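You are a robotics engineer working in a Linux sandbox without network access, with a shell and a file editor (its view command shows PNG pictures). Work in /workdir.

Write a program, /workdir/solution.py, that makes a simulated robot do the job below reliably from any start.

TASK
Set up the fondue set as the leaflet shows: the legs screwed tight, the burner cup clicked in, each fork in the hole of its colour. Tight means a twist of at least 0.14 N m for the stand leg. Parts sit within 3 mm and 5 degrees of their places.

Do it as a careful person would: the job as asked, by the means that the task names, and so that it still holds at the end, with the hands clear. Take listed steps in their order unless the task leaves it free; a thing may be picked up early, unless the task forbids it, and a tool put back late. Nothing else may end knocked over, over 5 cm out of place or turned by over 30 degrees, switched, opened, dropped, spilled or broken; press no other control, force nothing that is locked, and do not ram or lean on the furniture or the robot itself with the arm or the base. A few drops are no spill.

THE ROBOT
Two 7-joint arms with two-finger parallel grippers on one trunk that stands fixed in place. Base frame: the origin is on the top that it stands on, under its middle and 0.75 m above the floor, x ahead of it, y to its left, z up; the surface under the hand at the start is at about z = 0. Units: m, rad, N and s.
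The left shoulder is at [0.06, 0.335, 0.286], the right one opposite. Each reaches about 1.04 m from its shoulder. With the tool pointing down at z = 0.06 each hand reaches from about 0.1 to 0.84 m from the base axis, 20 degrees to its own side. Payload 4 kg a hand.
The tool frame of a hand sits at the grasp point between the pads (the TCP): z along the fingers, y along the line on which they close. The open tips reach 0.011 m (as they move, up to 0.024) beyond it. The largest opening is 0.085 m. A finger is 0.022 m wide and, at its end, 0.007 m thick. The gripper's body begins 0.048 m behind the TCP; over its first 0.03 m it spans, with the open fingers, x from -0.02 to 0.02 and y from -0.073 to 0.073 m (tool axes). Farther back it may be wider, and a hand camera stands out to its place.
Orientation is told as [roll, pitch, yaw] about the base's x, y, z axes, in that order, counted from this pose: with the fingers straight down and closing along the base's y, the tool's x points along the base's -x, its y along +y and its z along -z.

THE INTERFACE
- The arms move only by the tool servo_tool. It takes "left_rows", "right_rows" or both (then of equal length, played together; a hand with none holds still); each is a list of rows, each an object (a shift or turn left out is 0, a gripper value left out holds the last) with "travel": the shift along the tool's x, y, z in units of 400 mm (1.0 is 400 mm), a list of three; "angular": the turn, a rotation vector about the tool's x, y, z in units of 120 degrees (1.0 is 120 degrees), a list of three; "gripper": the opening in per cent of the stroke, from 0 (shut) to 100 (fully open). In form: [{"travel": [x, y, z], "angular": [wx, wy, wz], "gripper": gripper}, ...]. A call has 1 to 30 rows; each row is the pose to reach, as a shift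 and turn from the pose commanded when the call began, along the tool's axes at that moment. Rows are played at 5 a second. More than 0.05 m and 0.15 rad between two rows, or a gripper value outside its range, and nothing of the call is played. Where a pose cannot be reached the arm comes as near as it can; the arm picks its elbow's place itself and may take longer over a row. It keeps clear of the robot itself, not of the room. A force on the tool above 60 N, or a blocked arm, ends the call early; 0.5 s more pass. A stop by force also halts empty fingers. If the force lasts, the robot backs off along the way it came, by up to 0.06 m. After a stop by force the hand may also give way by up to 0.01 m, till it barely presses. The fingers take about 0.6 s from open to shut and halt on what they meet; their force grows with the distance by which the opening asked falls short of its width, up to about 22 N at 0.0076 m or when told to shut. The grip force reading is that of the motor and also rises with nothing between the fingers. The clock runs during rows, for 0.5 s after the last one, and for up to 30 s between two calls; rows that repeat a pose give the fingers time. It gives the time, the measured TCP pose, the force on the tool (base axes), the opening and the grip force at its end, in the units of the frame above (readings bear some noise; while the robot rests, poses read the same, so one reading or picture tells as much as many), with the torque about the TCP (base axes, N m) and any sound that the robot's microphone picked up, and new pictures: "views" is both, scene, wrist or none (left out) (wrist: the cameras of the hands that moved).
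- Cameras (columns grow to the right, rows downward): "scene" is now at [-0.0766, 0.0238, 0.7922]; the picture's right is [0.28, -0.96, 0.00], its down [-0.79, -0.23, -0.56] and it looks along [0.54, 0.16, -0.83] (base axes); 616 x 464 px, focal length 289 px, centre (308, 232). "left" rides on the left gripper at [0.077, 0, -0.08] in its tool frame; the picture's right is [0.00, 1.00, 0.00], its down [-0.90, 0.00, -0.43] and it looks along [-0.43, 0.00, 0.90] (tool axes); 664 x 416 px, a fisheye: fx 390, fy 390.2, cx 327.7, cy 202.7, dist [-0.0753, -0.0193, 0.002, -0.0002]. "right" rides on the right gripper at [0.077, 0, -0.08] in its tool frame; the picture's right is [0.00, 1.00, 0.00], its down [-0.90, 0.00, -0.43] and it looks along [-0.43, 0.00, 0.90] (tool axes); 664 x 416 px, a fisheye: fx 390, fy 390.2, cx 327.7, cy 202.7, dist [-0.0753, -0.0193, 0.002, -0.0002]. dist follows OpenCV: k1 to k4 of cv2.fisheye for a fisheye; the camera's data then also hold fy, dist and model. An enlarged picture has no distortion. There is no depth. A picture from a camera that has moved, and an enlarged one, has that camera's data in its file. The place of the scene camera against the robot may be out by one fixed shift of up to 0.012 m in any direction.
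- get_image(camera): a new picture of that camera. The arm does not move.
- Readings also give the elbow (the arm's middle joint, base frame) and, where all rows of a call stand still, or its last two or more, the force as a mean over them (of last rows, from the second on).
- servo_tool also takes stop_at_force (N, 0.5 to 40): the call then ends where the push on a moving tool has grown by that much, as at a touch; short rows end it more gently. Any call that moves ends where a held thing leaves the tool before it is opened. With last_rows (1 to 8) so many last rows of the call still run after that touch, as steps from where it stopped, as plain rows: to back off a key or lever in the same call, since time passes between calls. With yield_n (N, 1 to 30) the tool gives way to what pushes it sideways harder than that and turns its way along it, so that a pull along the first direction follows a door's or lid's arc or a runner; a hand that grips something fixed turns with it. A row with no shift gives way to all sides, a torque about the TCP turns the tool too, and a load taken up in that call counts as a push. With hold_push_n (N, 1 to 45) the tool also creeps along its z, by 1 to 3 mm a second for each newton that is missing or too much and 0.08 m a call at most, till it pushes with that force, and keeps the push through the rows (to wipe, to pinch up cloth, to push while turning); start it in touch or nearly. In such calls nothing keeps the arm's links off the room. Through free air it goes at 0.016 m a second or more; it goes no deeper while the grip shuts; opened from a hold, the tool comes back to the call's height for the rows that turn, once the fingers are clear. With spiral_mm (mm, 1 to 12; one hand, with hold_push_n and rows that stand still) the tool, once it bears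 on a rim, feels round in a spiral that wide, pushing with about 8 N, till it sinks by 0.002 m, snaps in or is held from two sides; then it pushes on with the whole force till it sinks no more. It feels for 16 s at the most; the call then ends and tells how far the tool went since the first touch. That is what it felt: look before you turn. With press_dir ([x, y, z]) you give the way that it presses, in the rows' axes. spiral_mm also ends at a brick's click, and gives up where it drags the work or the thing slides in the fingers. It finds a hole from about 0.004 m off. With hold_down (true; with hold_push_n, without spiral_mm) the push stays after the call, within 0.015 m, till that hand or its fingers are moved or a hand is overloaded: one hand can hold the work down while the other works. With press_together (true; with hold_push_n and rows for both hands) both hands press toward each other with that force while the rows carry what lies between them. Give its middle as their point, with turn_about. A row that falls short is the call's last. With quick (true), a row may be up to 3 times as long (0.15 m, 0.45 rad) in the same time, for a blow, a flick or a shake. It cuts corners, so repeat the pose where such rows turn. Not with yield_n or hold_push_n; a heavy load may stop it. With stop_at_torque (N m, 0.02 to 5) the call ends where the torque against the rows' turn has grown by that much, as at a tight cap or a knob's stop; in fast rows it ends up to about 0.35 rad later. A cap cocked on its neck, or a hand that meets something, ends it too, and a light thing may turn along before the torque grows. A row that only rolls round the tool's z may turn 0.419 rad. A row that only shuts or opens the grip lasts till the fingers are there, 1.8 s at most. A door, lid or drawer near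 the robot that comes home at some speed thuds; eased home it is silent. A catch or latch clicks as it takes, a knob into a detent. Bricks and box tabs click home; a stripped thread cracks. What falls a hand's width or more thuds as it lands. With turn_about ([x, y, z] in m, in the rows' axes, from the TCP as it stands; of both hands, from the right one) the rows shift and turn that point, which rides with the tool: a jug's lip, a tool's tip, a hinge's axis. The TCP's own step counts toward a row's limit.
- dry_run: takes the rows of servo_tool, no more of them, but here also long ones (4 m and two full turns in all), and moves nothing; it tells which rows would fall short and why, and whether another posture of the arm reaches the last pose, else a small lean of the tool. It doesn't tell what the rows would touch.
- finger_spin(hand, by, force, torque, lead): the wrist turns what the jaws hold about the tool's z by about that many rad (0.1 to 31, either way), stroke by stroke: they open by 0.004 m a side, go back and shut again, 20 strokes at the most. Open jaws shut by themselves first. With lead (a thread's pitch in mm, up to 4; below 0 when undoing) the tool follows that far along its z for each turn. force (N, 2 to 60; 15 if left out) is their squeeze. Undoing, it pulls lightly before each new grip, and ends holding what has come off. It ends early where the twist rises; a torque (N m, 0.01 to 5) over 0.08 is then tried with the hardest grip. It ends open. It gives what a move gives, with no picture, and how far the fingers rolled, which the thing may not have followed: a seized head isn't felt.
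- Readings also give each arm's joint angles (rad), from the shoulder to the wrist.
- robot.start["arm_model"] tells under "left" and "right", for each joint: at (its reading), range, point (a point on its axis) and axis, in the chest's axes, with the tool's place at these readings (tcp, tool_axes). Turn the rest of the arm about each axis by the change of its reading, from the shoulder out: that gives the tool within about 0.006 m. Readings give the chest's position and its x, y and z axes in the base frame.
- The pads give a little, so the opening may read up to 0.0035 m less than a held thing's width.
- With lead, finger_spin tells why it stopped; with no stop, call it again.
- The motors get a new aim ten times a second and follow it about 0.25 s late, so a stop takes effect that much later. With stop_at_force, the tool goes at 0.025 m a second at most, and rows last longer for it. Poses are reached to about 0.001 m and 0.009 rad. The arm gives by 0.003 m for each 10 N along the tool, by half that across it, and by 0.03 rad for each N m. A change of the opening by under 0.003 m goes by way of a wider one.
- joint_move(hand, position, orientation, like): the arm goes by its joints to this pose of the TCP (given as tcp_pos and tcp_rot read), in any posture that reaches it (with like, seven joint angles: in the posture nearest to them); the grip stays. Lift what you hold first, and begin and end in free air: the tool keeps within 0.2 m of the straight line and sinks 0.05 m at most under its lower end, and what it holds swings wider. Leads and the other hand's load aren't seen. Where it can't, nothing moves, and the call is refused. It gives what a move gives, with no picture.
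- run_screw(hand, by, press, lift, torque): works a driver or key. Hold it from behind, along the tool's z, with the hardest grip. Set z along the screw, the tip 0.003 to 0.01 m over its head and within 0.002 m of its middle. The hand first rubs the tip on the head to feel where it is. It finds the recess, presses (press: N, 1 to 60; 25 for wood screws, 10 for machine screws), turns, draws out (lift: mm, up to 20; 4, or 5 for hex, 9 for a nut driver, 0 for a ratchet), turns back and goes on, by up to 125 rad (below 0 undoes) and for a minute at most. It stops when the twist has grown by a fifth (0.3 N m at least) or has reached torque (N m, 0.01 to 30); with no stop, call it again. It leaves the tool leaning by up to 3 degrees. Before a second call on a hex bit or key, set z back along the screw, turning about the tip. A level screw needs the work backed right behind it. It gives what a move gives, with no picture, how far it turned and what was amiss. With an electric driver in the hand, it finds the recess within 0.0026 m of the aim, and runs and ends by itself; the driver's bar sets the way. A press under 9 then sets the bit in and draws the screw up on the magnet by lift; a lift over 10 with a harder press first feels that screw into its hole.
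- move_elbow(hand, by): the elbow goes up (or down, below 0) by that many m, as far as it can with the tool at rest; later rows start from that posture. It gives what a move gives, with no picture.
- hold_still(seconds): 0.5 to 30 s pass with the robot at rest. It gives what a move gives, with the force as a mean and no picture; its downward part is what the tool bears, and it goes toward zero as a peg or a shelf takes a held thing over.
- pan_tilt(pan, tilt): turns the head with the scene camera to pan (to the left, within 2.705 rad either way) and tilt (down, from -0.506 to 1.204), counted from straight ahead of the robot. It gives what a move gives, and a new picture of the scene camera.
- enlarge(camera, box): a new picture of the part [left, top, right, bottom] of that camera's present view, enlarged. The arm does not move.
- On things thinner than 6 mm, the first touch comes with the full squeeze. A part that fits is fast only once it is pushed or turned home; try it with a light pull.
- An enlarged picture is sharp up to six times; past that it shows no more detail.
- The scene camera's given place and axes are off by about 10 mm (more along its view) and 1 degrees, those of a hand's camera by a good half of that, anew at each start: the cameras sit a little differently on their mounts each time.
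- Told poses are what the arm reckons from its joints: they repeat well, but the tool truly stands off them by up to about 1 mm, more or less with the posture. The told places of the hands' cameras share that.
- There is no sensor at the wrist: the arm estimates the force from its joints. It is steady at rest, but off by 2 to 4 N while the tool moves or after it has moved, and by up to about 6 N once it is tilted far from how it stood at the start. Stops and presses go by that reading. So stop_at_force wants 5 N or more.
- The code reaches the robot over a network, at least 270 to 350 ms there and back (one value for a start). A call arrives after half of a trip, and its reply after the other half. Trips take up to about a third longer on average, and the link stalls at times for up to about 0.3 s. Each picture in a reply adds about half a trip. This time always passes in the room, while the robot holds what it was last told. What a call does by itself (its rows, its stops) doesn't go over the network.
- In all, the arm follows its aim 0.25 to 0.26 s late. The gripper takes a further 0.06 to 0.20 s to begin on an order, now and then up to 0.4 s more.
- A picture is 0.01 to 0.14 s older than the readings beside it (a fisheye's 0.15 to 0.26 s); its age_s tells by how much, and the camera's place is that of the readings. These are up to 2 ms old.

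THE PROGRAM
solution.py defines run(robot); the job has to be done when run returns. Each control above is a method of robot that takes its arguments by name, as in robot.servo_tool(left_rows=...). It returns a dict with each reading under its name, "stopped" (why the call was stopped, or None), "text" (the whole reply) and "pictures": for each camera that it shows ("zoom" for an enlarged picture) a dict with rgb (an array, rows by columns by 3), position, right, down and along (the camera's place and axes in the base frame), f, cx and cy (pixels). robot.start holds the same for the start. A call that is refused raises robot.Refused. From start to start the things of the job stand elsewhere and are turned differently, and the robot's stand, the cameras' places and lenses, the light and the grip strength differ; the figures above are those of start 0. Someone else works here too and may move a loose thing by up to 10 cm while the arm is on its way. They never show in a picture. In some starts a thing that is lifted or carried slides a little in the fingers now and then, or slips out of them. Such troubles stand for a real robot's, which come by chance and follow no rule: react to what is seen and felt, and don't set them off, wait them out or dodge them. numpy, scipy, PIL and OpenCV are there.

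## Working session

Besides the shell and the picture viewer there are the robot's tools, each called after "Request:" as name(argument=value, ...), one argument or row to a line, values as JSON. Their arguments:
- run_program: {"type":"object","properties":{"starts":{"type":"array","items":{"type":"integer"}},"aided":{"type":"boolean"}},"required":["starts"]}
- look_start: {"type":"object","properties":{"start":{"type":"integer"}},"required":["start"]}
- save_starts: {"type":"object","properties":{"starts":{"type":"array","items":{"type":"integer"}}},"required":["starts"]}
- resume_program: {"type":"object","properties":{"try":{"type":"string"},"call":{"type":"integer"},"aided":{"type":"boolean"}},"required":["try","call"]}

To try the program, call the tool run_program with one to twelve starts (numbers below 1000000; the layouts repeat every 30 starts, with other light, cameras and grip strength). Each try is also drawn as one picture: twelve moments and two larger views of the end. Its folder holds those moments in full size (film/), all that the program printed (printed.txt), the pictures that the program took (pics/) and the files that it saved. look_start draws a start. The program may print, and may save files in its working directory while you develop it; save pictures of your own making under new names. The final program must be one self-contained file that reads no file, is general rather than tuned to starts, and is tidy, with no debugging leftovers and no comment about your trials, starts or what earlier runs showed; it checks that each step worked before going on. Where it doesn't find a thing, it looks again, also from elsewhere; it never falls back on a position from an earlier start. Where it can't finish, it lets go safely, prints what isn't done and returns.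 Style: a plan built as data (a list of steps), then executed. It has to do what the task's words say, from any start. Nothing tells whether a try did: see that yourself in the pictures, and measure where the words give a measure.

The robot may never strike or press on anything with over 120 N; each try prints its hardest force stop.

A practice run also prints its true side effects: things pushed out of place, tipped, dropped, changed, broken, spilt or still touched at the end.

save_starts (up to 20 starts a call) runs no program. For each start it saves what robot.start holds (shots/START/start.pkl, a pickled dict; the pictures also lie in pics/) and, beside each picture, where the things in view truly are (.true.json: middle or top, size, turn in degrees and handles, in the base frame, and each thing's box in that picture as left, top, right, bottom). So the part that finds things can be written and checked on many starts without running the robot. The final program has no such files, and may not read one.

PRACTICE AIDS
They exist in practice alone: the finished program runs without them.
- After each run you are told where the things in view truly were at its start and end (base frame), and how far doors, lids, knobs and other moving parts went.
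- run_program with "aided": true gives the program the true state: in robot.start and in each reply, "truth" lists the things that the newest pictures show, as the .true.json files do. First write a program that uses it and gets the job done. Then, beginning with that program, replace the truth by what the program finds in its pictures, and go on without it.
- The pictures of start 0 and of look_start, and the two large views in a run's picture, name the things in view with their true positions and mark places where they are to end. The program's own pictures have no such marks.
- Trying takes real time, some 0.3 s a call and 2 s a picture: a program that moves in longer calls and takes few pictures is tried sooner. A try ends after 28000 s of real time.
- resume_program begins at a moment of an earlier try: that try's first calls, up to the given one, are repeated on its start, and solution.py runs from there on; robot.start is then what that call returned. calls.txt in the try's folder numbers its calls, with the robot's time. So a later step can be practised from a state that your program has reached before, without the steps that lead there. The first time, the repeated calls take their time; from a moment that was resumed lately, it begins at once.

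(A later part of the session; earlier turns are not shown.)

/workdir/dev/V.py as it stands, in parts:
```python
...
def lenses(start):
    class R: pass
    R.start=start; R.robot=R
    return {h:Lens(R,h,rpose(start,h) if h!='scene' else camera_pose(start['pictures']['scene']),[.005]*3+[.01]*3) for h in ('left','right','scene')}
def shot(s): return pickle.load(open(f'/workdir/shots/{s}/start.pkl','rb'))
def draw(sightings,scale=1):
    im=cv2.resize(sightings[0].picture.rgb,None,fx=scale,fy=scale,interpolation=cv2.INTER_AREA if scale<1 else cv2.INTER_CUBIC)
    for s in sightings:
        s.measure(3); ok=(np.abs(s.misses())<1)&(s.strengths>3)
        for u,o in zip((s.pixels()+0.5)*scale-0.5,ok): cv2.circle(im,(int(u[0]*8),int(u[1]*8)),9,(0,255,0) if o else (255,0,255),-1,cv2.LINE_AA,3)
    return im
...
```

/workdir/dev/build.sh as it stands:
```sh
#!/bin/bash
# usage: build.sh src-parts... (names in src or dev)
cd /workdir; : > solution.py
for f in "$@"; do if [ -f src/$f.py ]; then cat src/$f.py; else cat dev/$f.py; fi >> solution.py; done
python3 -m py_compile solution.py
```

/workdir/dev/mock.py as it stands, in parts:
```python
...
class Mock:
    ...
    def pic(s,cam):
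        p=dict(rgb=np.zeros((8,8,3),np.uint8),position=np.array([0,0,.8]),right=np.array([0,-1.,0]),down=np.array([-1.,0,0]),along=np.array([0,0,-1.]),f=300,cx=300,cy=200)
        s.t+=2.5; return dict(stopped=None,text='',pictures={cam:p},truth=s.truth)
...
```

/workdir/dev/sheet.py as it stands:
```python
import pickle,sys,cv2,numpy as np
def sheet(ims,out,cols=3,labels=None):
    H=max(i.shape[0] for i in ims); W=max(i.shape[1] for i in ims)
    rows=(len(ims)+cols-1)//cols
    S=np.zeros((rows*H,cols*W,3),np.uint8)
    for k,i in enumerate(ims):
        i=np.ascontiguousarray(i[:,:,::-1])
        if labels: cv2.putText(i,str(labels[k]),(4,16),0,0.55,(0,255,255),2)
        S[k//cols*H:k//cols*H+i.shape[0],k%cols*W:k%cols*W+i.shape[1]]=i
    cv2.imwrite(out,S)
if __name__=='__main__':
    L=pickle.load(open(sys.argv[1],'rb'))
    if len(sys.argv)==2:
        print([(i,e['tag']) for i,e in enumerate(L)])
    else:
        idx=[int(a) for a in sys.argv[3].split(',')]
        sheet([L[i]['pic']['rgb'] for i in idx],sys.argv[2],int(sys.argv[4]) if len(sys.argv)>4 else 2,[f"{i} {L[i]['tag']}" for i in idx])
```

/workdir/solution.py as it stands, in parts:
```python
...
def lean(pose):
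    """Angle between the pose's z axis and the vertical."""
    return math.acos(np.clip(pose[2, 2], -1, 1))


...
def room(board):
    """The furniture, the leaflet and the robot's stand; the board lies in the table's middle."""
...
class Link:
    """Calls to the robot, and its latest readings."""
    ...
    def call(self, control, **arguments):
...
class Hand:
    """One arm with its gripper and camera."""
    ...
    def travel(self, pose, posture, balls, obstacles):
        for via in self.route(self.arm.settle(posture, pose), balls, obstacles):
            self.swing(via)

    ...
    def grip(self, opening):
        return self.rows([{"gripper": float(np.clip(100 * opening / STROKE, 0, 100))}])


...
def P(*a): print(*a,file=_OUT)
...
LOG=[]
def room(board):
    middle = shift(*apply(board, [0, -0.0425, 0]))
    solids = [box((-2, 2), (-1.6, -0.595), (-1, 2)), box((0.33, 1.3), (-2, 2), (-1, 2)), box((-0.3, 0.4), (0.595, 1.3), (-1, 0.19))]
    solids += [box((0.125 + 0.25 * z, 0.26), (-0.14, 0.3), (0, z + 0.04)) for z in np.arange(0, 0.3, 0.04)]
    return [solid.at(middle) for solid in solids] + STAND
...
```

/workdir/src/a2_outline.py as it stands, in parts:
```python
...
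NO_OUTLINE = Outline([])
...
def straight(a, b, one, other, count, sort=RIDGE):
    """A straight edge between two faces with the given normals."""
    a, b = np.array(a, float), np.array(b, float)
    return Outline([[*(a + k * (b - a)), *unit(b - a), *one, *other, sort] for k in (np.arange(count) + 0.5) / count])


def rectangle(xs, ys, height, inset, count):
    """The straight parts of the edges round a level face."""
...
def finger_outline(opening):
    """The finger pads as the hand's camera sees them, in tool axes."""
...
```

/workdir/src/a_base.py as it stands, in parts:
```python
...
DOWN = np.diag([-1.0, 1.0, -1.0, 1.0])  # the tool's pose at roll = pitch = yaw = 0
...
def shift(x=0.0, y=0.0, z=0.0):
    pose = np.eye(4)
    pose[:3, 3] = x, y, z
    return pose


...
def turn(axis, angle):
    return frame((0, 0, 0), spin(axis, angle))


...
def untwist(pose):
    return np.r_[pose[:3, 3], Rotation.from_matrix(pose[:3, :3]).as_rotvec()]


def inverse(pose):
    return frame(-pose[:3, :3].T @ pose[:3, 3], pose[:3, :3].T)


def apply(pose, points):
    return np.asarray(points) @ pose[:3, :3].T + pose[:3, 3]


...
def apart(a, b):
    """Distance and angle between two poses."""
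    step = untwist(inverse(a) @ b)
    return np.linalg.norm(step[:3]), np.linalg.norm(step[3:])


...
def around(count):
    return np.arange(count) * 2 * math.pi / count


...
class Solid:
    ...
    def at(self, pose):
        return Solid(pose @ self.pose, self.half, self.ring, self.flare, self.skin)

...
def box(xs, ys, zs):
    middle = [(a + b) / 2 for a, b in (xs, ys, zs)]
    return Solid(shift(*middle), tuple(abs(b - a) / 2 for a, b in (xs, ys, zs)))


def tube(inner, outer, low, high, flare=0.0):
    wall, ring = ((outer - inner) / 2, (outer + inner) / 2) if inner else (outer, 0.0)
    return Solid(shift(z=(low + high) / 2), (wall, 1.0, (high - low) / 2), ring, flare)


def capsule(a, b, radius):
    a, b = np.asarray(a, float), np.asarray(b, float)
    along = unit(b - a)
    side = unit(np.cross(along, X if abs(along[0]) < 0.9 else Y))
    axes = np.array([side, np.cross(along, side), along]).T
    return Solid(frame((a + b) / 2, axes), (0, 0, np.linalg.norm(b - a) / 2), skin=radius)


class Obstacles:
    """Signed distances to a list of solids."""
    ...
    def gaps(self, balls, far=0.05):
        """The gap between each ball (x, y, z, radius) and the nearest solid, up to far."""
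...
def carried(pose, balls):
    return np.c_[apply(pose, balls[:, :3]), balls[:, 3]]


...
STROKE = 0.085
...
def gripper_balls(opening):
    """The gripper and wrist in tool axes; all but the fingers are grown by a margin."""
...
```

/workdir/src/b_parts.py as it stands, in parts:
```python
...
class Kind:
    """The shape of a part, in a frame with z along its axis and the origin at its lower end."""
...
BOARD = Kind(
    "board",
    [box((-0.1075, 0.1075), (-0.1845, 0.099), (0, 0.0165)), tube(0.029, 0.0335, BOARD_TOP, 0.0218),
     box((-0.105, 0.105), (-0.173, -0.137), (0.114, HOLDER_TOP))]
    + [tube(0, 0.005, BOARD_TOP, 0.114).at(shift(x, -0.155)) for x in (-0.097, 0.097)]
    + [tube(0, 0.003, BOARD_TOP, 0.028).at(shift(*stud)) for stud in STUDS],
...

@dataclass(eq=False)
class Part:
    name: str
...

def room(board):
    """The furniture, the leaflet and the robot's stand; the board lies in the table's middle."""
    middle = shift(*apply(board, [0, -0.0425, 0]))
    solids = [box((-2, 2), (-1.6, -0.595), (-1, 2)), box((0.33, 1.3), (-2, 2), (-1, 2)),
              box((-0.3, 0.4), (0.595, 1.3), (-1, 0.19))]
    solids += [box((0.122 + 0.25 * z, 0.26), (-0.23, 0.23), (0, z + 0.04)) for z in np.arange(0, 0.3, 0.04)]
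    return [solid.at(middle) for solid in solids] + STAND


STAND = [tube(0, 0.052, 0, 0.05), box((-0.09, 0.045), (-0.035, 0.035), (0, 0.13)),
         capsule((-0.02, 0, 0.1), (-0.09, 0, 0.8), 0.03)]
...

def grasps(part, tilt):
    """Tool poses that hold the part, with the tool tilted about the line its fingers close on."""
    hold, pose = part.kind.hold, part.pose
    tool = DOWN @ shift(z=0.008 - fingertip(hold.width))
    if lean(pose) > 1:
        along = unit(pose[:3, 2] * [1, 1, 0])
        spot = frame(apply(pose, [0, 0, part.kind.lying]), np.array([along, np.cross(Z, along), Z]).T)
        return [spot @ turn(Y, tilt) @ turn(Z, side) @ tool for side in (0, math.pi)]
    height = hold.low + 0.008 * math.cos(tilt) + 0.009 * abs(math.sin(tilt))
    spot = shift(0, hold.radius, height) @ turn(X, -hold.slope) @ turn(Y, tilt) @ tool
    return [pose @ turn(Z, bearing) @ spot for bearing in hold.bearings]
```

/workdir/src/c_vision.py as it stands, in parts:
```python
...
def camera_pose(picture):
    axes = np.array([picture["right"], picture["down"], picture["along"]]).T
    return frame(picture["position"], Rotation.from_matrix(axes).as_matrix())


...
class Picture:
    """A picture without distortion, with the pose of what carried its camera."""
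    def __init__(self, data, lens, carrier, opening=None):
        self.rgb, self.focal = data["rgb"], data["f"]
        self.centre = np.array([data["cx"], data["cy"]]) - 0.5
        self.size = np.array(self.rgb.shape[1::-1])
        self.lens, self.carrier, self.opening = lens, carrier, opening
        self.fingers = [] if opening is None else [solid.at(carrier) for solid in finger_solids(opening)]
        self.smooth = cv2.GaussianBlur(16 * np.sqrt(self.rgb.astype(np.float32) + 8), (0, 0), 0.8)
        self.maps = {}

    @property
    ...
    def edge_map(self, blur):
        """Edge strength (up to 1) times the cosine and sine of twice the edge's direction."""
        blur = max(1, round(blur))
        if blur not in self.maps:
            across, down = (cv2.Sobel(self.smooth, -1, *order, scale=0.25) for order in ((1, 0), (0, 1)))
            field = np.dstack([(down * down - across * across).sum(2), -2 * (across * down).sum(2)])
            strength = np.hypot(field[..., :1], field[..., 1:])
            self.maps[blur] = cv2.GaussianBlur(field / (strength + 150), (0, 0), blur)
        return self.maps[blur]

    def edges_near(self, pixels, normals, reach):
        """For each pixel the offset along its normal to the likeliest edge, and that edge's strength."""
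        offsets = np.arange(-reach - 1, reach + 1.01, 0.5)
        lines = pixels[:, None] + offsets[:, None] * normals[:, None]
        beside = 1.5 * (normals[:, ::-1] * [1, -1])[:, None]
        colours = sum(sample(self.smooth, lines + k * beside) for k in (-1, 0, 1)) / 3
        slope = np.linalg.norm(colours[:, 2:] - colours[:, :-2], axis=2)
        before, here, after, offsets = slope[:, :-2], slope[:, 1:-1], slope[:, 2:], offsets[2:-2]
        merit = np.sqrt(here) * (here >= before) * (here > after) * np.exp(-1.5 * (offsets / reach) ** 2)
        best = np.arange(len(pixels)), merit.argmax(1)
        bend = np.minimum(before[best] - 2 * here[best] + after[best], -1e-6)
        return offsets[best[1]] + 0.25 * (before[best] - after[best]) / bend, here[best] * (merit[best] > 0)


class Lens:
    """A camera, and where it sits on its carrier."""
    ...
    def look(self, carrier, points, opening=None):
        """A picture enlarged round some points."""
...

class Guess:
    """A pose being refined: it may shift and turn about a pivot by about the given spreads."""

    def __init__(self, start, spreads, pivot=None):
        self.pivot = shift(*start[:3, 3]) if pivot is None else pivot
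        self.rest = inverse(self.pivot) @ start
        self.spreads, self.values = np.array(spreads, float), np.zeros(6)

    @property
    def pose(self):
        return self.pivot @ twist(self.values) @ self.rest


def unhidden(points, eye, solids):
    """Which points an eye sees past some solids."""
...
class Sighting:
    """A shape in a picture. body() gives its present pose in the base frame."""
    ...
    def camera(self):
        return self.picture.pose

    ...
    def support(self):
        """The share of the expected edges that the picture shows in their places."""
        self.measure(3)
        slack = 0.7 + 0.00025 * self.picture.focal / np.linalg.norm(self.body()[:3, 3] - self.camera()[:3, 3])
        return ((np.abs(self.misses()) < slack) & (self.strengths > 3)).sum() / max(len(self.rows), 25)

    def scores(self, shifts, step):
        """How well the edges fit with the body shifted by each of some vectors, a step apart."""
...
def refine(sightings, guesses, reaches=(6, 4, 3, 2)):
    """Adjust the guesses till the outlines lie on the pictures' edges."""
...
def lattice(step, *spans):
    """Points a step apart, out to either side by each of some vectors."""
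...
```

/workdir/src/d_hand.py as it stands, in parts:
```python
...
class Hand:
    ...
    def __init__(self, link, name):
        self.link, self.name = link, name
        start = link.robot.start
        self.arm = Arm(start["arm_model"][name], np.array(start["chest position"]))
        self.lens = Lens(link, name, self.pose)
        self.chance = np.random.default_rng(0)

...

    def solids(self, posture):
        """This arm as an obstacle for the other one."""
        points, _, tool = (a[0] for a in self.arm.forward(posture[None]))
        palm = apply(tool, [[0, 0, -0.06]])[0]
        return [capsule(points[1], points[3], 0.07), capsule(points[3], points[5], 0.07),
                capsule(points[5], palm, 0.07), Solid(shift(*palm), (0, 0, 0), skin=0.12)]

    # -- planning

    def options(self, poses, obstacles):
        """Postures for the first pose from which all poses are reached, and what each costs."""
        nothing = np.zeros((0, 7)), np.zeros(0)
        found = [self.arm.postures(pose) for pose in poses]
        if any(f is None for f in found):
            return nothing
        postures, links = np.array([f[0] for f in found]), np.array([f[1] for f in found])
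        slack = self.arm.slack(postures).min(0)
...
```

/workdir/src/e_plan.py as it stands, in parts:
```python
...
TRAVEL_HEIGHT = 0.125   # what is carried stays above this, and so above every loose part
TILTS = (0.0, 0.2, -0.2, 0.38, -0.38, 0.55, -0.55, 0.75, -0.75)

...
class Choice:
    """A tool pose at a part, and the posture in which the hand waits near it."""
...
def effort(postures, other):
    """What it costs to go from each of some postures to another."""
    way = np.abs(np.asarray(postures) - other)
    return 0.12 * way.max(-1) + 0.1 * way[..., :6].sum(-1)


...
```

View /workdir/v/a.png

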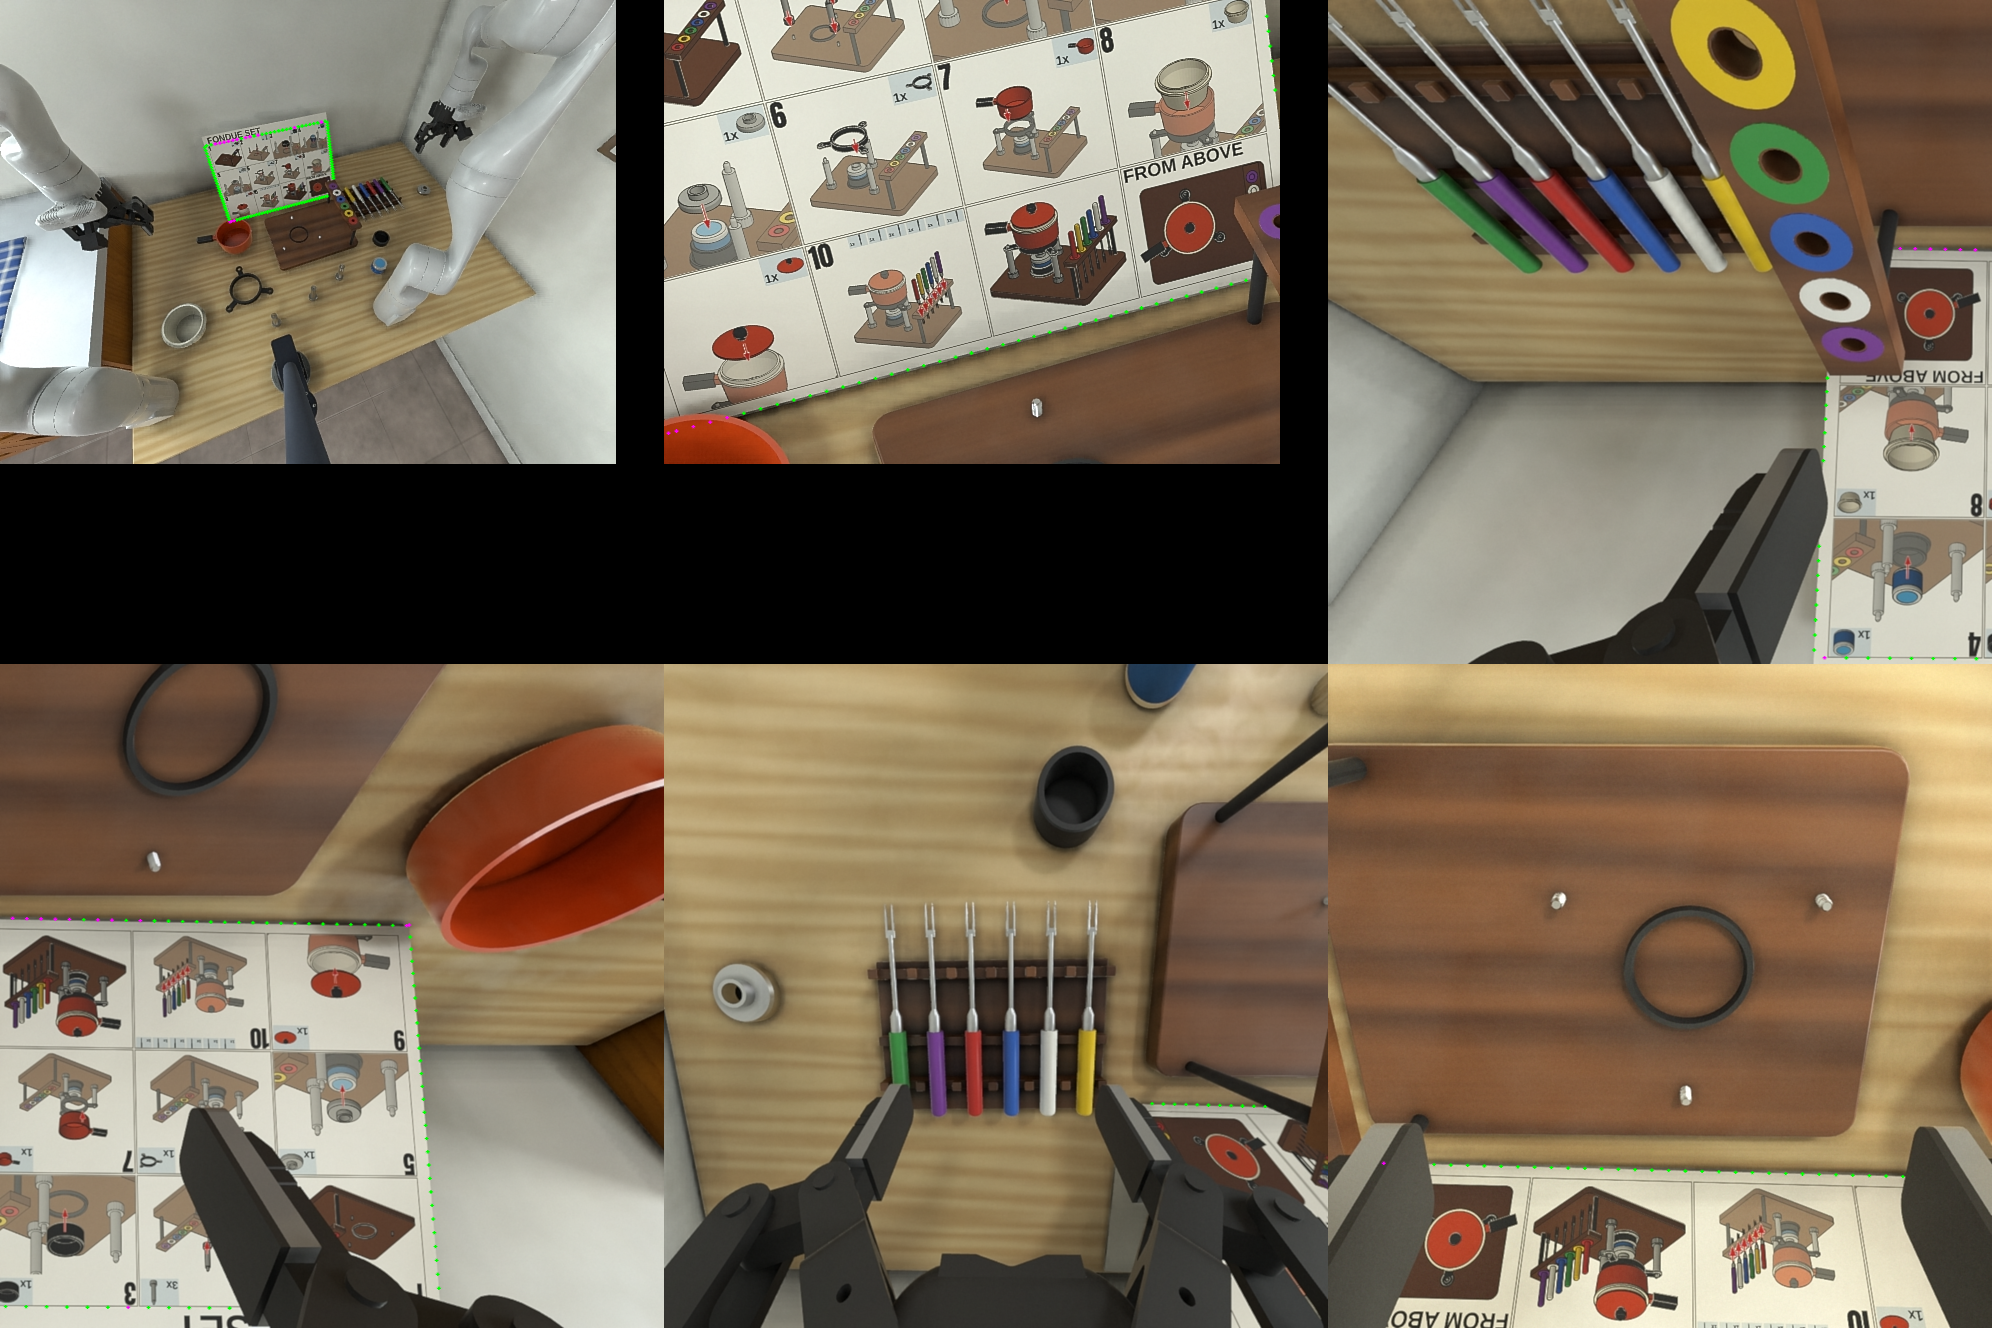

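```bash
cd /workdir/dev && cat > g5.py <<'E'
from tune import *
n=np.array([-.866,0,.5]); up=np.array([.5,0,.866]); o=np.array([.004,0,.007])
LO=sum((straight(o+h*up-.21*Y,o+h*up+.21*Y,n,n,40) for h in (0,)),NO_OUTLINE)+sum((straight(o+y*Y,o+y*Y+.297*up,n,n,40) for y in (-.21,.21)),NO_OUTLINE)+straight(o+.297*up-.21*Y,o+.297*up+.21*Y,n,n,15)
ims=[];SS=[];GG=[]
for k in range(30):
    st=shot(k); LN=lenses(st); p=st['pictures']['scene']; pic=Picture(p,LN['scene'],camera_pose(p)); t=time.process_time()
    best=[]
    sh=lattice(.006,.16*X,.36*Y)
    for yaw in np.arange(-.3,.31,.1):
        pose=shift(.4,0)@turn(Z,yaw); s=Sighting(pic,BOARD.outline,lambda:pose,BOARD.solids); sc=s.scores(sh,.006); best.append((sc.max(),shift(*sh[sc.argmax()])@pose))
    sc,pose=max(best,key=lambda b:b[0]); g=Guess(pose,[.02,.02,.005,0,0,.1]); s=Sighting(pic,BOARD.outline,lambda g=g:g.pose,BOARD.solids); refine([s],[g],(4,3,2,2))
    best=[]; sh=lattice(.004,.05*X,.12*Y)
    for yaw in np.arange(-.15,.16,.03):
        pose=g.pose@shift(.14,-.02)@turn(Z,yaw); l=Sighting(pic,LO,lambda:pose,[],[x.at(g.pose) for x in BOARD.solids]); c=l.scores(sh,.004); best.append((c.max(),shift(*sh[c.argmax()])@pose))
    c,pose=max(best,key=lambda b:b[0]); gl=Guess(pose,[.02,.02,0,0,0,.1]); l=Sighting(pic,LO,lambda gl=gl:gl.pose,[],[x.at(g.pose) for x in BOARD.solids]); refine([l],[gl],(4,3,2,2))
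    SS.append((s,l)); GG.append((g,gl))
    print(k,round(sc,2),untwist(g.pose)[[0,1,2,5]]*1000,round(s.support(),2),'leaf',round(c,2),untwist(inverse(g.pose)@gl.pose)[[0,1,5]]*1000,round(l.support(),2),round(time.process_time()-t,2))
sheet([draw(list(x))[30:300,130:500] for x in SS[:20]],'../v/a.png',5)
E
python3 g5.py
```

```text
0 0.45 [404.48 124.54  -5.16  24.52] 0.88 leaf 0.63 [131.86 -16.03  30.27] 0.77 0.37
1 0.45 [385.18 160.22  -3.76   0.3 ] 0.87 leaf 0.49 [131.23 -44.34  17.81] 0.68 0.33
2 0.45 [388.42 -46.16  -1.42   7.82] 0.88 leaf 0.64 [134.73  -5.19 -25.3 ] 0.88 0.32
3 0.38 [ 383.04 -163.31    3.94    3.82] 0.89 leaf 0.61 [136.42   8.48 -27.95] 0.84 0.32
4 0.43 [386.29 -53.01   9.18 -12.25] 0.89 leaf 0.6 [128.47  -8.15 -10.46] 0.9 0.34
5 0.4 [391.97  -8.86  -8.17  -8.74] 0.67 leaf 0.45 [152.73 -10.39  -8.53] 0.69 0.33
6 0.46 [401.51 -60.39   2.67  14.77] 0.9 leaf 0.6 [136.15  18.89 -13.66] 0.94 0.31
7 0.38 [406.46 -74.55   5.65  14.29] 0.86 leaf 0.6 [136.45  -2.32 -19.34] 0.75 0.33
8 0.49 [372.9  124.1   -4.64  15.75] 0.87 leaf 0.6 [132.47 -25.36 -13.63] 0.83 0.34
9 0.45 [397.41  34.96  -2.58  28.59] 0.88 leaf 0.54 [125.31 -12.68  -8.7 ] 0.8 0.34
10 0.42 [ 376.19 -154.52   -3.55   14.13] 0.89 leaf 0.61 [126.05  10.9  -20.08] 0.8 0.32
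11 0.43 [399.54   8.49   3.59  -9.8 ] 0.9 leaf 0.61 [133.83  -4.7   12.33] 0.88 0.31
12 0.45 [402.89 -49.93  -0.66  -0.47] 0.89 leaf 0.65 [138.75 -57.66  -8.63] 0.92 0.31
13 0.43 [386.51  52.28  -4.51 -10.6 ] 0.87 leaf 0.55 [127.21  -8.15  -4.42] 0.78 0.32
14 0.37 [396.26 -76.89   8.87   7.03] 0.92 leaf 0.63 [131.78 -10.13  -3.36] 0.78 0.33
15 0.43 [387.93  48.85 -12.58  16.23] 0.84 leaf 0.6 [133.7   -7.56  -5.4 ] 0.73 0.33
16 0.32 [360.33  94.11   2.49  26.31] 0.5 leaf 0.43 [133.41 -15.35 -20.62] 0.74 0.31
17 0.46 [395.99 -62.02  -0.03  15.83] 0.92 leaf 0.68 [134.34 -23.2  -15.11] 0.95 0.31
18 0.48 [393.63 103.07   3.41 -10.3 ] 0.89 leaf 0.55 [127.9   -9.06 -14.25] 0.81 0.33
19 0.42 [337.37  99.15   1.53  23.99] 0.85 leaf 0.58 [127.72 -12.4   -3.43] 0.84 0.33
20 0.42 [346.83 -34.5   -4.8   13.64] 0.88 leaf 0.7 [128.28 -13.39   8.75] 0.94 0.3
21 0.48 [409.08 -57.04   8.23  22.49] 0.91 leaf 0.63 [142.6  -23.92  -3.98] 0.86 0.29
22 0.48 [405.15 133.89   3.77  -1.48] 0.9 leaf 0.47 [129.26 -10.26   0.22] 0.73 0.31
23 0.48 [382.53  30.78  -2.42   7.1 ] 0.91 leaf 0.66 [127.66 -12.19   4.59] 0.9 0.31
24 0.46 [412.59 130.6    9.9   -2.29] 0.82 leaf 0.59 [131.34 -12.72   3.64] 0.67 0.32
25 0.33 [398.36 -28.49   8.41   7.44] 0.71 leaf 0.46 [131.09  -3.38  -6.35] 0.67 0.31
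26 0.46 [354.75  88.62  -0.75  21.37] 0.93 leaf 0.63 [128.69 -10.62   3.61] 0.91 0.3
27 0.39 [413.75  53.42  11.07  17.53] 0.79 leaf 0.48 [141.03 -87.51   2.37] 0.65 0.31
28 0.4 [409.36  36.99   6.12   7.42] 0.92 leaf 0.61 [135.16  10.02   5.1 ] 0.89 0.32
29 0.42 [351.43 189.48   1.95 -12.64] 0.85 leaf 0.63 [128.04 -10.53   3.39] 0.86 0.32
```

```bash
cd /workdir && python3 - <<'E'
s=open('src/b_parts.py').read()
s=s.replace('''@dataclass(eq=False)
class Part:''','''LEAFLET = Kind(
    "leaflet",
    [box((-0.21, 0.21), (0, 0.297), (-0.2, 0)).at(shift(0.004, 0, 0.007) @ turn(Z, -math.pi / 2) @ turn(X, math.pi / 3))],
    rectangle((-0.21, 0.21), (0, 0.297), 0, 0, 30).at(shift(0.004, 0, 0.007) @ turn(Z, -math.pi / 2) @ turn(X, math.pi / 3)))


@dataclass(eq=False)
class Part:''')
s=s.replace('''    """The furniture, the leaflet and the robot's stand; the board lies in the table's middle."""''','''    """The walls and the counter; the board lies in the table's middle."""''')
s=s.replace('''    solids += [box((0.122 + 0.25 * z, 0.26), (-0.23, 0.23), (0, z + 0.04)) for z in np.arange(0, 0.3, 0.04)]
    return [solid.at(middle) for solid in solids] + STAND
''','''    return [solid.at(middle) for solid in solids]
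''')
open('src/b_parts.py','w').write(s)
s=open('src/c_vision.py').read()
s=s.replace('''        self.smooth = cv2.GaussianBlur(16 * np.sqrt(self.rgb.astype(np.float32) + 8), (0, 0), 0.8)
        self.maps = {}
''','''        self.smooth = cv2.GaussianBlur(16 * np.sqrt(self.rgb.astype(np.float32) + 8), (0, 0), 0.8)
        self.field = None
''')
a=s.index('        blur = max(1, round(blur))'); b=s.index('    def edges_near')
s=s[:a]+'''        if self.field is None:
            across, down = (cv2.Sobel(self.smooth, -1, *order, scale=0.25) for order in ((1, 0), (0, 1)))
            field = np.dstack([(down * down - across * across).sum(2), -2 * (across * down).sum(2)])
            self.field = field / (np.hypot(field[..., :1], field[..., 1:]) + 150)
        return cv2.GaussianBlur(self.field, (0, 0), max(blur, 0.8))

'''+s[b:]
open('src/c_vision.py','w').write(s)
s=open('src/d_hand.py').read()
s=s.replace("self.lens = Lens(link, name, self.pose)","self.lens = Lens(link, name, self.pose, [0.005] * 3 + [0.01] * 3)")
s=s.replace('''    # -- planning
''','''    def look(self, points):
        return self.lens.look(self.pose, points, self.opening)

    def look_wide(self):
        return self.look(apply(self.pose, [[0.16, y, 0.2] for y in (-0.19, 0.19)] + [[-0.15, 0, 0.2]]))

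    # -- planning
''')
open('src/d_hand.py','w').write(s)
s=open('src/e_plan.py').read()
s+='''

def best_view(hand, target, distance, solids, seen_from=()):
    """The cheapest pose from which the hand's camera sees a point, from a new side if it can."""
    obstacles, balls, choices = Obstacles(solids + [SLAB]), gripper_balls(STROKE), []
    for tilt in (0.0, 0.25, -0.25, 0.5, -0.5, 0.75, -0.75):
        for yaw in around(12):
            tool = shift(*target) @ turn(Z, yaw) @ turn(Y, tilt) @ DOWN @ shift(z=-distance)
            extra = 2.5 * abs(tilt) + sum(3 * max(1.6 - apart(tool, other)[1], 0) for other in seen_from)
            if choices and extra > choices[0].cost:
                continue
            postures, costs = hand.options([tool], obstacles)
            if not len(costs) or obstacles.gaps(carried(tool, balls)).min() < 0.025:
                continue
            eye = (tool @ hand.lens.mount.pose)[:3, 3]
            costs = costs + extra + effort(postures, hand.posture) + 4 * ~unhidden(target[None] + 0.03 * Z, eye, solids)
            choices.append(Choice(costs.min(), hand, tool, tool, postures[costs.argmin()]))
            choices.sort(key=lambda choice: choice.cost)
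    return choices[0] if choices else None


def resting(hand, obstacles):
    """A pose high over the arm's own side of the table, where it is out of the other's way."""
    choices = []
    for roll in around(4):
        tool = shift(0.5, hand.arm.shoulder[1], 0.68) @ turn(Y, -1.0) @ turn(Z, roll) @ DOWN
        postures, costs = hand.options([tool], obstacles)
        choices += [Choice(cost, hand, tool, tool, posture)
                    for posture, cost in zip(postures, costs + effort(postures, hand.posture))]
    return min(choices, key=lambda choice: choice.cost)
'''
s=s.replace('''TILTS = (''','''SLAB = box((-2, 2), (-2, 2), (-1, TRAVEL_HEIGHT - 0.025))
TILTS = (''')
open('src/e_plan.py','w').write(s)
E
cat dev/mock.py
```

```text
import pickle,numpy as np,copy
from scipy.spatial.transform import Rotation
class Mock:
    class Refused(Exception): pass
    def __init__(s,G,start,truth=()):
        s.G=G; s.start=start; s.r={k:v for k,v in start.items()}; s.truth=list(truth); s.t=0; s.n=0
        s.arms={h:G['Arm'](start['arm_model'][h],np.array([0,0,.2858])) for h in ('left','right')}
        s.q={h:np.array(start[h+'_joint angles']) for h in s.arms}; s.op={h:start[h+'_opening'] for h in s.arms}
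    def tool(s,h): return s.arms[h].forward(s.q[h][None])[2][0]
    def reply(s,stopped=None,text=''):
        r=dict(s.r); r.pop('arm_model',None); s.n+=1; s.t+=0.85
        for h in s.arms:
            T=s.tool(h); r[h+'_tcp_pos']=T[:3,3].tolist(); r[h+'_tcp_rot']=Rotation.from_matrix((T@s.G['DOWN'])[:3,:3]).as_euler('xyz').tolist(); r[h+'_joint angles']=s.q[h].tolist(); r[h+'_opening']=s.op[h]
        r.update(stopped=stopped,text=text,clock=round(s.t,1)); return r
    def servo_tool(s,left_rows=None,right_rows=None,**k):
        text=''
        for h,rows in (('left',left_rows),('right',right_rows)):
            if not rows: continue
            assert len(rows)<=30; T=s.tool(h); last=np.zeros(6)
            for row in rows:
                v=np.r_[np.array(row.get('travel',[0,0,0]))*.4,np.array(row.get('angular',[0,0,0]))*2.0944]
                assert np.linalg.norm((v-last)[:3])<=0.05 and np.linalg.norm((v-last)[3:])<=0.42
                s.t+=max(0.2,np.linalg.norm((v-last)[:3])/0.025 if 'stop_at_force' in k else 0); last=v
                q=s.arms[h].settle(s.q[h],T@s.G['twist'](v))
                if s.arms[h].slack(q).min()<0: text='out of reach'; break
                s.q[h]=q
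                if 'gripper' in row: s.op[h]=row['gripper']*.00085; s.t+=0.5
        return s.reply(text=text)
    def joint_move(s,hand,position,orientation,like):
        T=s.G['frame'](position,Rotation.from_euler('xyz',orientation).as_matrix())@s.G['DOWN']
        q=s.arms[hand].settle(np.array(like),T); s.t+=0.8+np.abs(q-s.q[hand]).max()/0.33; s.q[hand]=q; return s.reply()
    def pic(s,cam):
        p=dict(rgb=np.zeros((8,8,3),np.uint8),position=np.array([0,0,.8]),right=np.array([0,-1.,0]),down=np.array([-1.,0,0]),along=np.array([0,0,-1.]),f=300,cx=300,cy=200)
        s.t+=2.5; return dict(stopped=None,text='',pictures={cam:p},truth=s.truth)
    def get_image(s,camera): return s.pic(camera)
    def enlarge(s,camera,box): return s.pic('zoom')
    def pan_tilt(s,pan,tilt): r=s.reply(); r.update(s.pic('scene')); return r
    def finger_spin(s,**k): s.t+=120; return s.reply('the twist at the wrist rose to the torque asked for')
```

```bash
cd /workdir && cat > src/f_bench.py <<'E'


# ------------------------------------------------------------------------------ what is on the table

class Bench:
    """Where the board, the leaflet and the parts are known to be."""

    def __init__(self):
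        self.board, self.leaflet = Part("board", BOARD), Part("leaflet", LEAFLET)
        self.parts = {}

    def solids(self, *without):
        things = [self.board, self.leaflet, *self.parts.values()]
        return STAND + [solid for thing in things if thing not in without for solid in thing.solids()]

    def sighting(self, picture, part, body, *without):
        return Sighting(picture, part.kind.outline, body, part.kind.solids,
                        self.solids(part, *without) + picture.fingers)

    def best_fit(self, picture, part, starts, spans, step):
        """The pose, shifted from one of some starts along the spans, whose edges fit best."""
        shifts, fits = lattice(step, *spans), []
        for start in starts:
            scores = self.sighting(picture, part, lambda: start).scores(shifts, step)
            fits.append((scores.max(), shift(*shifts[scores.argmax()]) @ start))
        return max(fits, key=lambda fit: fit[0])[1]

    def find_board(self, picture):
        """Find the board and the leaflet behind it in a picture of the head's camera."""
        starts = [shift(0.4, y) @ turn(Z, yaw) for y in (-0.3, 0, 0.3) for yaw in np.arange(-0.3, 0.31, 0.1)]
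        board = Guess(self.best_fit(picture, self.board, starts, (0.18 * X, 0.16 * Y), 0.006), FLAT)
        sighting = self.sighting(picture, self.board, lambda: board.pose)
        refine([sighting], [board, picture.lens.mount], (5, 4, 3, 3, 2, 2))
        if sighting.support() < 0.7:
            return False
        self.board.pose = board.pose
        starts = [board.pose @ shift(0.14, -0.03) @ turn(Z, yaw) for yaw in np.arange(-0.12, 0.13, 0.03)]
        leaflet = Guess(self.best_fit(picture, self.leaflet, starts, (0.04 * X, 0.14 * Y), 0.004), FLAT)
        sighting = self.sighting(picture, self.leaflet, lambda: leaflet.pose)
        refine([sighting], [leaflet], (4, 3, 2, 2))
        self.leaflet.pose = leaflet.pose
        return sighting.support() > 0.5

    def calibrate(self, pictures):
        """Fit the hands' cameras to their own fingers and to the board, and the board with them."""
        sightings, mounts = [], {picture.lens.mount for picture in pictures}
        board = Guess(self.board.pose, FLAT)
        for picture in pictures:
            fingers = Sighting(picture, finger_outline(picture.opening), lambda tool=picture.carrier: tool)
            if not picture.lens.mount.values.any():
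                shifts = lattice(0.0012, 0.011 * X, 0.011 * Y, 0.011 * Z)
                picture.lens.mount.values[:3] = -shifts[fingers.scores(shifts @ picture.carrier[:3, :3].T, 0.0012).argmax()]
                refine([fingers], [picture.lens.mount], (6, 6, 4, 3, 2, 2))
            sightings.append(fingers)
        starts = [board.pose @ turn(Z, yaw) for yaw in np.arange(-0.06, 0.07, 0.02)]
        board = Guess(self.best_fit(pictures[-1], self.board, starts, (0.05 * X, 0.05 * Y), 0.002), FLAT)
        sightings += [self.sighting(picture, self.board, lambda: board.pose) for picture in pictures]
        refine(sightings, [board, *mounts], (10, 8, 6, 4, 3, 2, 2))
        if min(sighting.support() for sighting in sightings) < 0.6:
            return False
        self.leaflet.pose = board.pose @ inverse(self.board.pose) @ self.leaflet.pose
        self.board.pose = board.pose
        return True
E
sed -i 's/^class Guess:/FLAT = (0.02, 0.02, 0, 0, 0, 0.1)    # spreads of a thing that lies on the table\n\n\nclass Guess:/' src/c_vision.py
cat > dev/x2.py <<'E'
import os
def run(robot):
    cv2.setNumThreads(1)
    link=Link(robot); hands={h:Hand(link,h) for h in ('left','right')}
    p=robot.start['pictures']['scene']; head=Lens(link,'scene',camera_pose(p),[.01,.01,.02,.012,.012,.012])
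    b=Bench(); LOG=[]
    def keep(pic,tag):
        LOG.append(dict(tag=tag,data=dict(rgb=pic.rgb,f=pic.focal,cx=pic.centre[0]+.5,cy=pic.centre[1]+.5),carrier=pic.carrier,opening=pic.opening,lens=pic.lens.name,truth=TRUTH.get('now'),read={k:v for k,v in link.readings.items() if k not in('pictures','arm_model','truth')})); return pic
    TRUTH['now']=robot.start.get('truth')
    P('board',b.find_board(keep(Picture(p,head,camera_pose(p)),'start')),untwist(b.board.pose))
    other=lambda h:hands['left' if h.name=='right' else 'right']
    def solids(h): return b.solids()+room(b.board.pose)+other(h).solids(other(h).posture)
    def bring(c): c.hand.travel(c.waiting,c.posture,gripper_balls(STROKE),Obstacles(solids(c.hand)+[SLAB]))
    def park(h): bring(resting(h,Obstacles(solids(h)))); P('parked',h.name,h.posture)
    try:
        pics=[]
        for name,side in (('left',1),('right',-1)):
            h=hands[name]; park(other(h)); h.grip(0.05); seen=[]
            for k in range(2):
                c=best_view(h,apply(b.board.pose,[0,-.04,.02]),0.24,solids(h),seen); bring(c); seen.append(c.tool)
                pics.append(keep(h.look_wide(),'board')); P(name,round(c.cost,1),int(pics[-1].focal),pics[-1].centre,b.calibrate(pics),untwist(b.board.pose),h.lens.mount.values*1000,link.readings['clock'])
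            h.grip(STROKE); by=b.board.pose[1,3]-.04
            for x,y in ((.47,by+.38*side),(.16,by+.4*side),(.16,by+.12*side)):
                c=best_view(h,np.array([x,y,0]),0.33,solids(h))
                if c is None: P('no view',x,y); continue
                bring(c); keep(h.look_wide(),'survey'); P(name,x,round(y,2),round(c.cost,1),'tilt',round(np.pi-lean(c.tool),2),link.readings['clock'])
        park(hands['right'])
        r=link.call('get_image',camera='scene')['pictures']['scene']; keep(Picture(r,head,camera_pose(r)),'scene')
        for dy in (.3,-.3):
            keep(head.look(camera_pose(r),np.array([[x,by+dy+y,0] for x in (.05,.6) for y in (-.28,.28)])),'scenezoom')
    finally:
        P('cpu',time.process_time())
        pickle.dump(dict(log=LOG,board=b.board.pose,leaflet=b.leaflet.pose,mounts={l.name:l.mount.pose for l in (head,hands['left'].lens,hands['right'].lens)}),open('log.pkl','wb'))
E
dev/build.sh a_base a2_outline b_parts c_vision d_hand e_plan f_bench logger x2 && cat > dev/t2.py <<'E'
import sys,os,pickle; sys.path.insert(0,'/workdir/dev'); os.makedirs('/tmp/m',exist_ok=True); os.chdir('/tmp/m')
from mock import Mock
import numpy as np
for s in map(int,sys.argv[1:]):
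    G={}; exec(open('/workdir/solution.py').read(),G); G['Bench'].calibrate=lambda *a:None
    m=Mock(G,pickle.load(open(f'/workdir/shots/{s}/start.pkl','rb')))
    try: G['run'](m)
    except G['Setback'] as e: print('SETBACK',e)
    print(s,open('out.txt').read())
E
python3 dev/t2.py 0 3 29 10
```

```text
Traceback (most recent call last):
  File "/workdir/dev/t2.py", line 7, in <module>
    try: G['run'](m)
         ~~~~~~~~^^^
  File "<string>", line 1146, in run
  File "<string>", line 55, in untwist
TypeError: 'NoneType' object is not subscriptable
```

```bash
cd /workdir && cat > dev/g7.py <<'E'
from V import *
exec(open('/workdir/src/f_bench.py').read())
for k in range(30):
    st=shot(k); LN=lenses(st); p=st['pictures']['scene']; LN['scene'].mount.spreads[:]=[.01,.01,.02,.012,.012,.012]; pic=Picture(p,LN['scene'],camera_pose(p)); t=time.process_time()
    b=Bench(); ok=b.find_board(pic); print(k,ok,None if b.board.pose is None else (untwist(b.board.pose)[[0,1,5]]*1000,round(b.sighting(pic,b.board,lambda:b.board.pose).support(),2),untwist(inverse(b.board.pose)@b.leaflet.pose)[[0,1,5]]*1000),LN['scene'].mount.values*1000,round(time.process_time()-t,1))
E
cd dev; python3 g7.py
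```

```text
0 False None [ 0.64 -0.12 -1.98  0.12  1.33 -0.17] 0.3
1 False None [ 0.07 -0.25 -0.24  0.36 -0.   -0.23] 0.2
2 False None [-0.03 -0.1   0.06  0.1  -0.07 -0.17] 0.1
3 False (array([581.12, 244.96,  68.09]), np.float64(0.68), array([103.63,  25.09, -88.8 ])) [-0.13  0.44  0.27 -0.6  -0.32 -0.76] 0.4
4 False None [-0.42  0.08  0.61 -0.11 -0.62 -0.  ] 0.1
5 False None [-0.52 -0.09  0.41  0.12 -0.69 -0.09] 0.1
6 False None [-0.14  0.7   0.83 -1.02 -0.24  0.23] 0.1
7 False None [ 0.26 -0.03 -0.55  0.14  0.5   0.16] 0.1
8 False None [ 0.39 -0.05 -1.01  0.13  0.8   0.06] 0.1
9 False None [ 0.09 -0.02 -0.26 -0.11  0.03 -0.21] 0.1
10 False None [ 0.52  0.76  1.55 -1.25  0.69 -0.82] 0.2
11 False None [-0.07  0.02  0.18 -0.04 -0.14  0.  ] 0.1
12 False None [-0.02 -0.24 -0.17  0.37  0.   -0.04] 0.1
13 False None [ 0.11 -0.01 -0.17 -0.01  0.13 -0.06] 0.1
14 False None [-0.11  0.03  0.15 -0.04 -0.16  0.01] 0.1
15 False None [-0.09 -0.55 -1.12  1.   -0.26  0.18] 0.1
16 False None [-0.48 -1.56  0.1   2.13 -0.53 -0.76] 0.1
17 False None [-0.04 -0.12 -0.2   0.21 -0.08  0.01] 0.1
18 False None [ 0.15 -0.29 -0.5   0.45  0.26 -0.13] 0.1
19 False None [-0.04  0.34  0.08 -0.38 -0.06  0.33] 0.1
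20 False None [-0.14 -0.49 -0.91  0.84 -0.31  0.16] 0.1
21 False None [-0.31 -0.81 -0.65  1.25 -0.34 -0.27] 0.1
22 False None [ 0.31  0.07 -0.84 -0.23  0.34 -0.23] 0.1
23 False None [ 0.15  1.1   1.8  -1.94  0.38 -0.28] 0.1
24 False None [ 0.48 -0.26 -1.14  0.48  1.04  0.09] 0.1
25 False None [-0.23 -0.9  -0.2   1.28 -0.26 -0.38] 0.1
26 False None [ 0.02  0.21  0.28 -0.33  0.05 -0.06] 0.1
27 False None [-0.61 -0.72  0.3   1.07 -0.8  -0.33] 0.1
28 False None [-0.06 -0.09  0.01  0.13 -0.07 -0.04] 0.1
29 False None [-0.25 -0.04  0.68  0.08 -0.43  0.  ] 0.1
```

```bash
cd /workdir && python3 - <<'E'
s=open('src/b_parts.py').read()
a=s.index('def room(board)'); b=s.index('def grasps')
s=s[:a]+'''STAND = [tube(0, 0.052, 0, 0.05), box((-0.09, 0.045), (-0.035, 0.035), (0, 0.13))]
STAND += [capsule((0.06, y, 0), (0.06, y, 0.29), 0.052) for y in (-0.33, 0.33)]


def room(board):
    """The walls, the counter and the robot's mast; the board lies in the table's middle."""
    middle = shift(*apply(board, [0, -0.0425, 0]))
    solids = [box((-2, 2), (-1.6, -0.595), (-1, 2)), box((0.33, 1.3), (-2, 2), (-1, 2)),
              box((-0.3, 0.4), (0.595, 1.3), (-1, 0.19))]
    return [solid.at(middle) for solid in solids] + [capsule((-0.02, 0, 0.1), (-0.09, 0, 0.85), 0.045)]


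'''+s[b:]
open('src/b_parts.py','w').write(s)
E
cd dev; python3 g7.py | sed 's/np.float64//; s/array//g'
```

```text
0 True (([404.95, 130.42,  17.3 ]), (0.91), ([128.04, -12.08,   6.45])) [ 1.13 -0.88 -5.5   4.81 -8.13  6.83] 0.5
1 True (([384.64, 155.6 ,   8.02]), (0.9), ([131.83, -44.23,  17.66])) [-1.71 -1.04 -9.24 -0.95  7.02 -5.33] 0.4
2 True (([390.44, -49.56,   9.6 ]), (0.89), ([134.79,  -5.48, -25.14])) [-0.3   0.6  -1.07  3.64  4.16 -2.1 ] 0.4
3 True (([ 385.86, -165.66,    5.97]), (0.9), ([136.65,   7.26, -21.71])) [-1.05  0.79  7.52  2.94  2.77 -2.12] 0.4
4 True (([386.55, -55.98,  -9.35]), (0.92), ([129.04, -10.42,   2.43])) [-0.53  1.31 12.61 -2.49  4.84 -3.11] 0.4
5 True (([395.76, -10.94,  -3.04]), (0.92), ([128.24,  -9.95,  -2.12])) [ -1.05  -0.62 -25.03   3.06   2.02  -1.92] 0.4
6 True (([403.4 , -60.36,  14.15]), (0.9), ([136.04,  18.61, -11.74])) [-0.18 -0.15  4.47  0.56 -0.08  0.15] 0.4
7 True (([408.67, -73.37,   8.09]), (0.88), ([136.18,  -4.58,  -7.81])) [ 1.17  0.71 13.93  2.02 -0.76  1.28] 0.5
8 True (([372.59, 129.47,   9.29]), (0.89), ([132.65, -23.7 , -16.15])) [ 0.78  0.46 -2.77  3.31 -7.52  5.09] 0.4
9 True (([403.63,  37.12,  22.97]), (0.89), ([126.57, -11.62,  -4.59])) [ 0.21  1.11  0.66  9.1  -2.62  1.8 ] 0.5
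10 True (([ 378.39, -157.45,   14.3 ]), (0.9), ([125.48,  11.64, -23.89])) [-0.18  0.35 -3.1   4.9   2.67 -1.34] 0.5
11 True (([397.96,   6.22,  -7.82]), (0.92), ([133.6 ,  -5.48,  14.29])) [ 0.   -0.03  4.22 -2.99  2.99 -1.62] 0.4
12 True (([402.47, -52.71,   3.87]), (0.9), ([139.26, -58.62,  -5.28])) [-1.08  0.63 -1.83  0.9   4.67 -3.28] 0.4
13 True (([385.32,  51.79,  -8.38]), (0.9), ([127.46,  -9.19,  -4.26])) [-0.54 -0.2  -8.97  0.34  1.28 -1.28] 0.5
14 True (([399.39, -76.14,   1.24]), (0.93), ([131.17, -12.1 ,   7.56])) [ 0.18  0.31 17.49 -0.25 -0.65  0.55] 0.4
15 True (([387.92,  49.9 ,  15.57]), (0.89), ([135.18,  -8.44, -10.32])) [  0.38  -0.17 -17.21   4.29  -2.46   1.53] 0.4
16 True (([354.88,  96.74,  11.41]), (0.87), ([127.95, -11.04,  -2.7 ])) [ 0.48  2.29 38.18 -1.41  2.92 -0.84] 0.4
17 True (([397.06, -59.79,  13.39]), (0.92), ([134.18, -22.91, -15.32])) [-0.08 -0.73  0.69 -0.19 -2.84  1.64] 0.4
18 True (([394.77,  98.55,  -5.6 ]), (0.92), ([128.12, -10.1 , -11.41])) [-0.88  0.61  3.62 -0.25  6.76 -4.42] 0.5
19 True (([340.12, 101.44,  18.33]), (0.87), ([127.81, -11.37,  -3.5 ])) [ 1.35  0.82  6.58  4.01 -4.59  2.97] 0.4
20 True (([346.08, -32.64,  10.44]), (0.89), ([127.57, -11.93,   2.86])) [ 0.84 -0.91 -7.67 -0.17 -3.75  2.44] 0.4
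21 True (([408.86, -55.75,  18.45]), (0.9), ([141.98, -24.65,   4.82])) [ 0.75 -1.28 11.64 -5.17 -2.27  2.04] 0.4
22 True (([403.53, 133.  ,  -0.61]), (0.9), ([128.6 , -10.23,   0.44])) [ 0.37 -0.25  3.38 -3.62  0.24  0.2 ] 0.4
23 True (([381.81,  32.22,   5.33]), (0.91), ([127.81, -11.7 ,   2.14])) [ 0.56 -0.34 -2.84  0.48 -2.71  1.89] 0.4
24 True (([410.44, 133.1 ,  -6.4 ]), (0.92), ([129.12, -10.78,   4.91])) [ 0.53  0.   15.47 -6.65 -4.08  2.69] 0.4
25 True (([397.22, -27.09,   2.86]), (0.88), ([126.23, -11.68,   7.83])) [ 0.69  0.83 23.68 -4.18  0.81  0.06] 0.4
26 True (([354.01,  89.17,  21.81]), (0.92), ([128.4 , -10.78,   3.  ])) [-0.03 -1.32 -1.61 -1.88 -0.88  0.74] 0.4
27 True (([410.52,  53.3 ,  18.83]), (0.88), ([138.13, -84.92,  -0.56])) [ -0.09  -2.06  13.17 -11.2    0.39   0.24] 0.4
28 True (([408.3 ,  37.72,   5.67]), (0.92), ([133.72,   9.16,  11.15])) [ 0.48  0.01  8.36 -3.6  -1.35  1.13] 0.4
29 True (([350.11, 190.23, -12.01]), (0.85), ([127.68, -10.47,   1.96])) [-0.32 -0.33  2.35 -2.54 -0.88  0.08] 0.4
```

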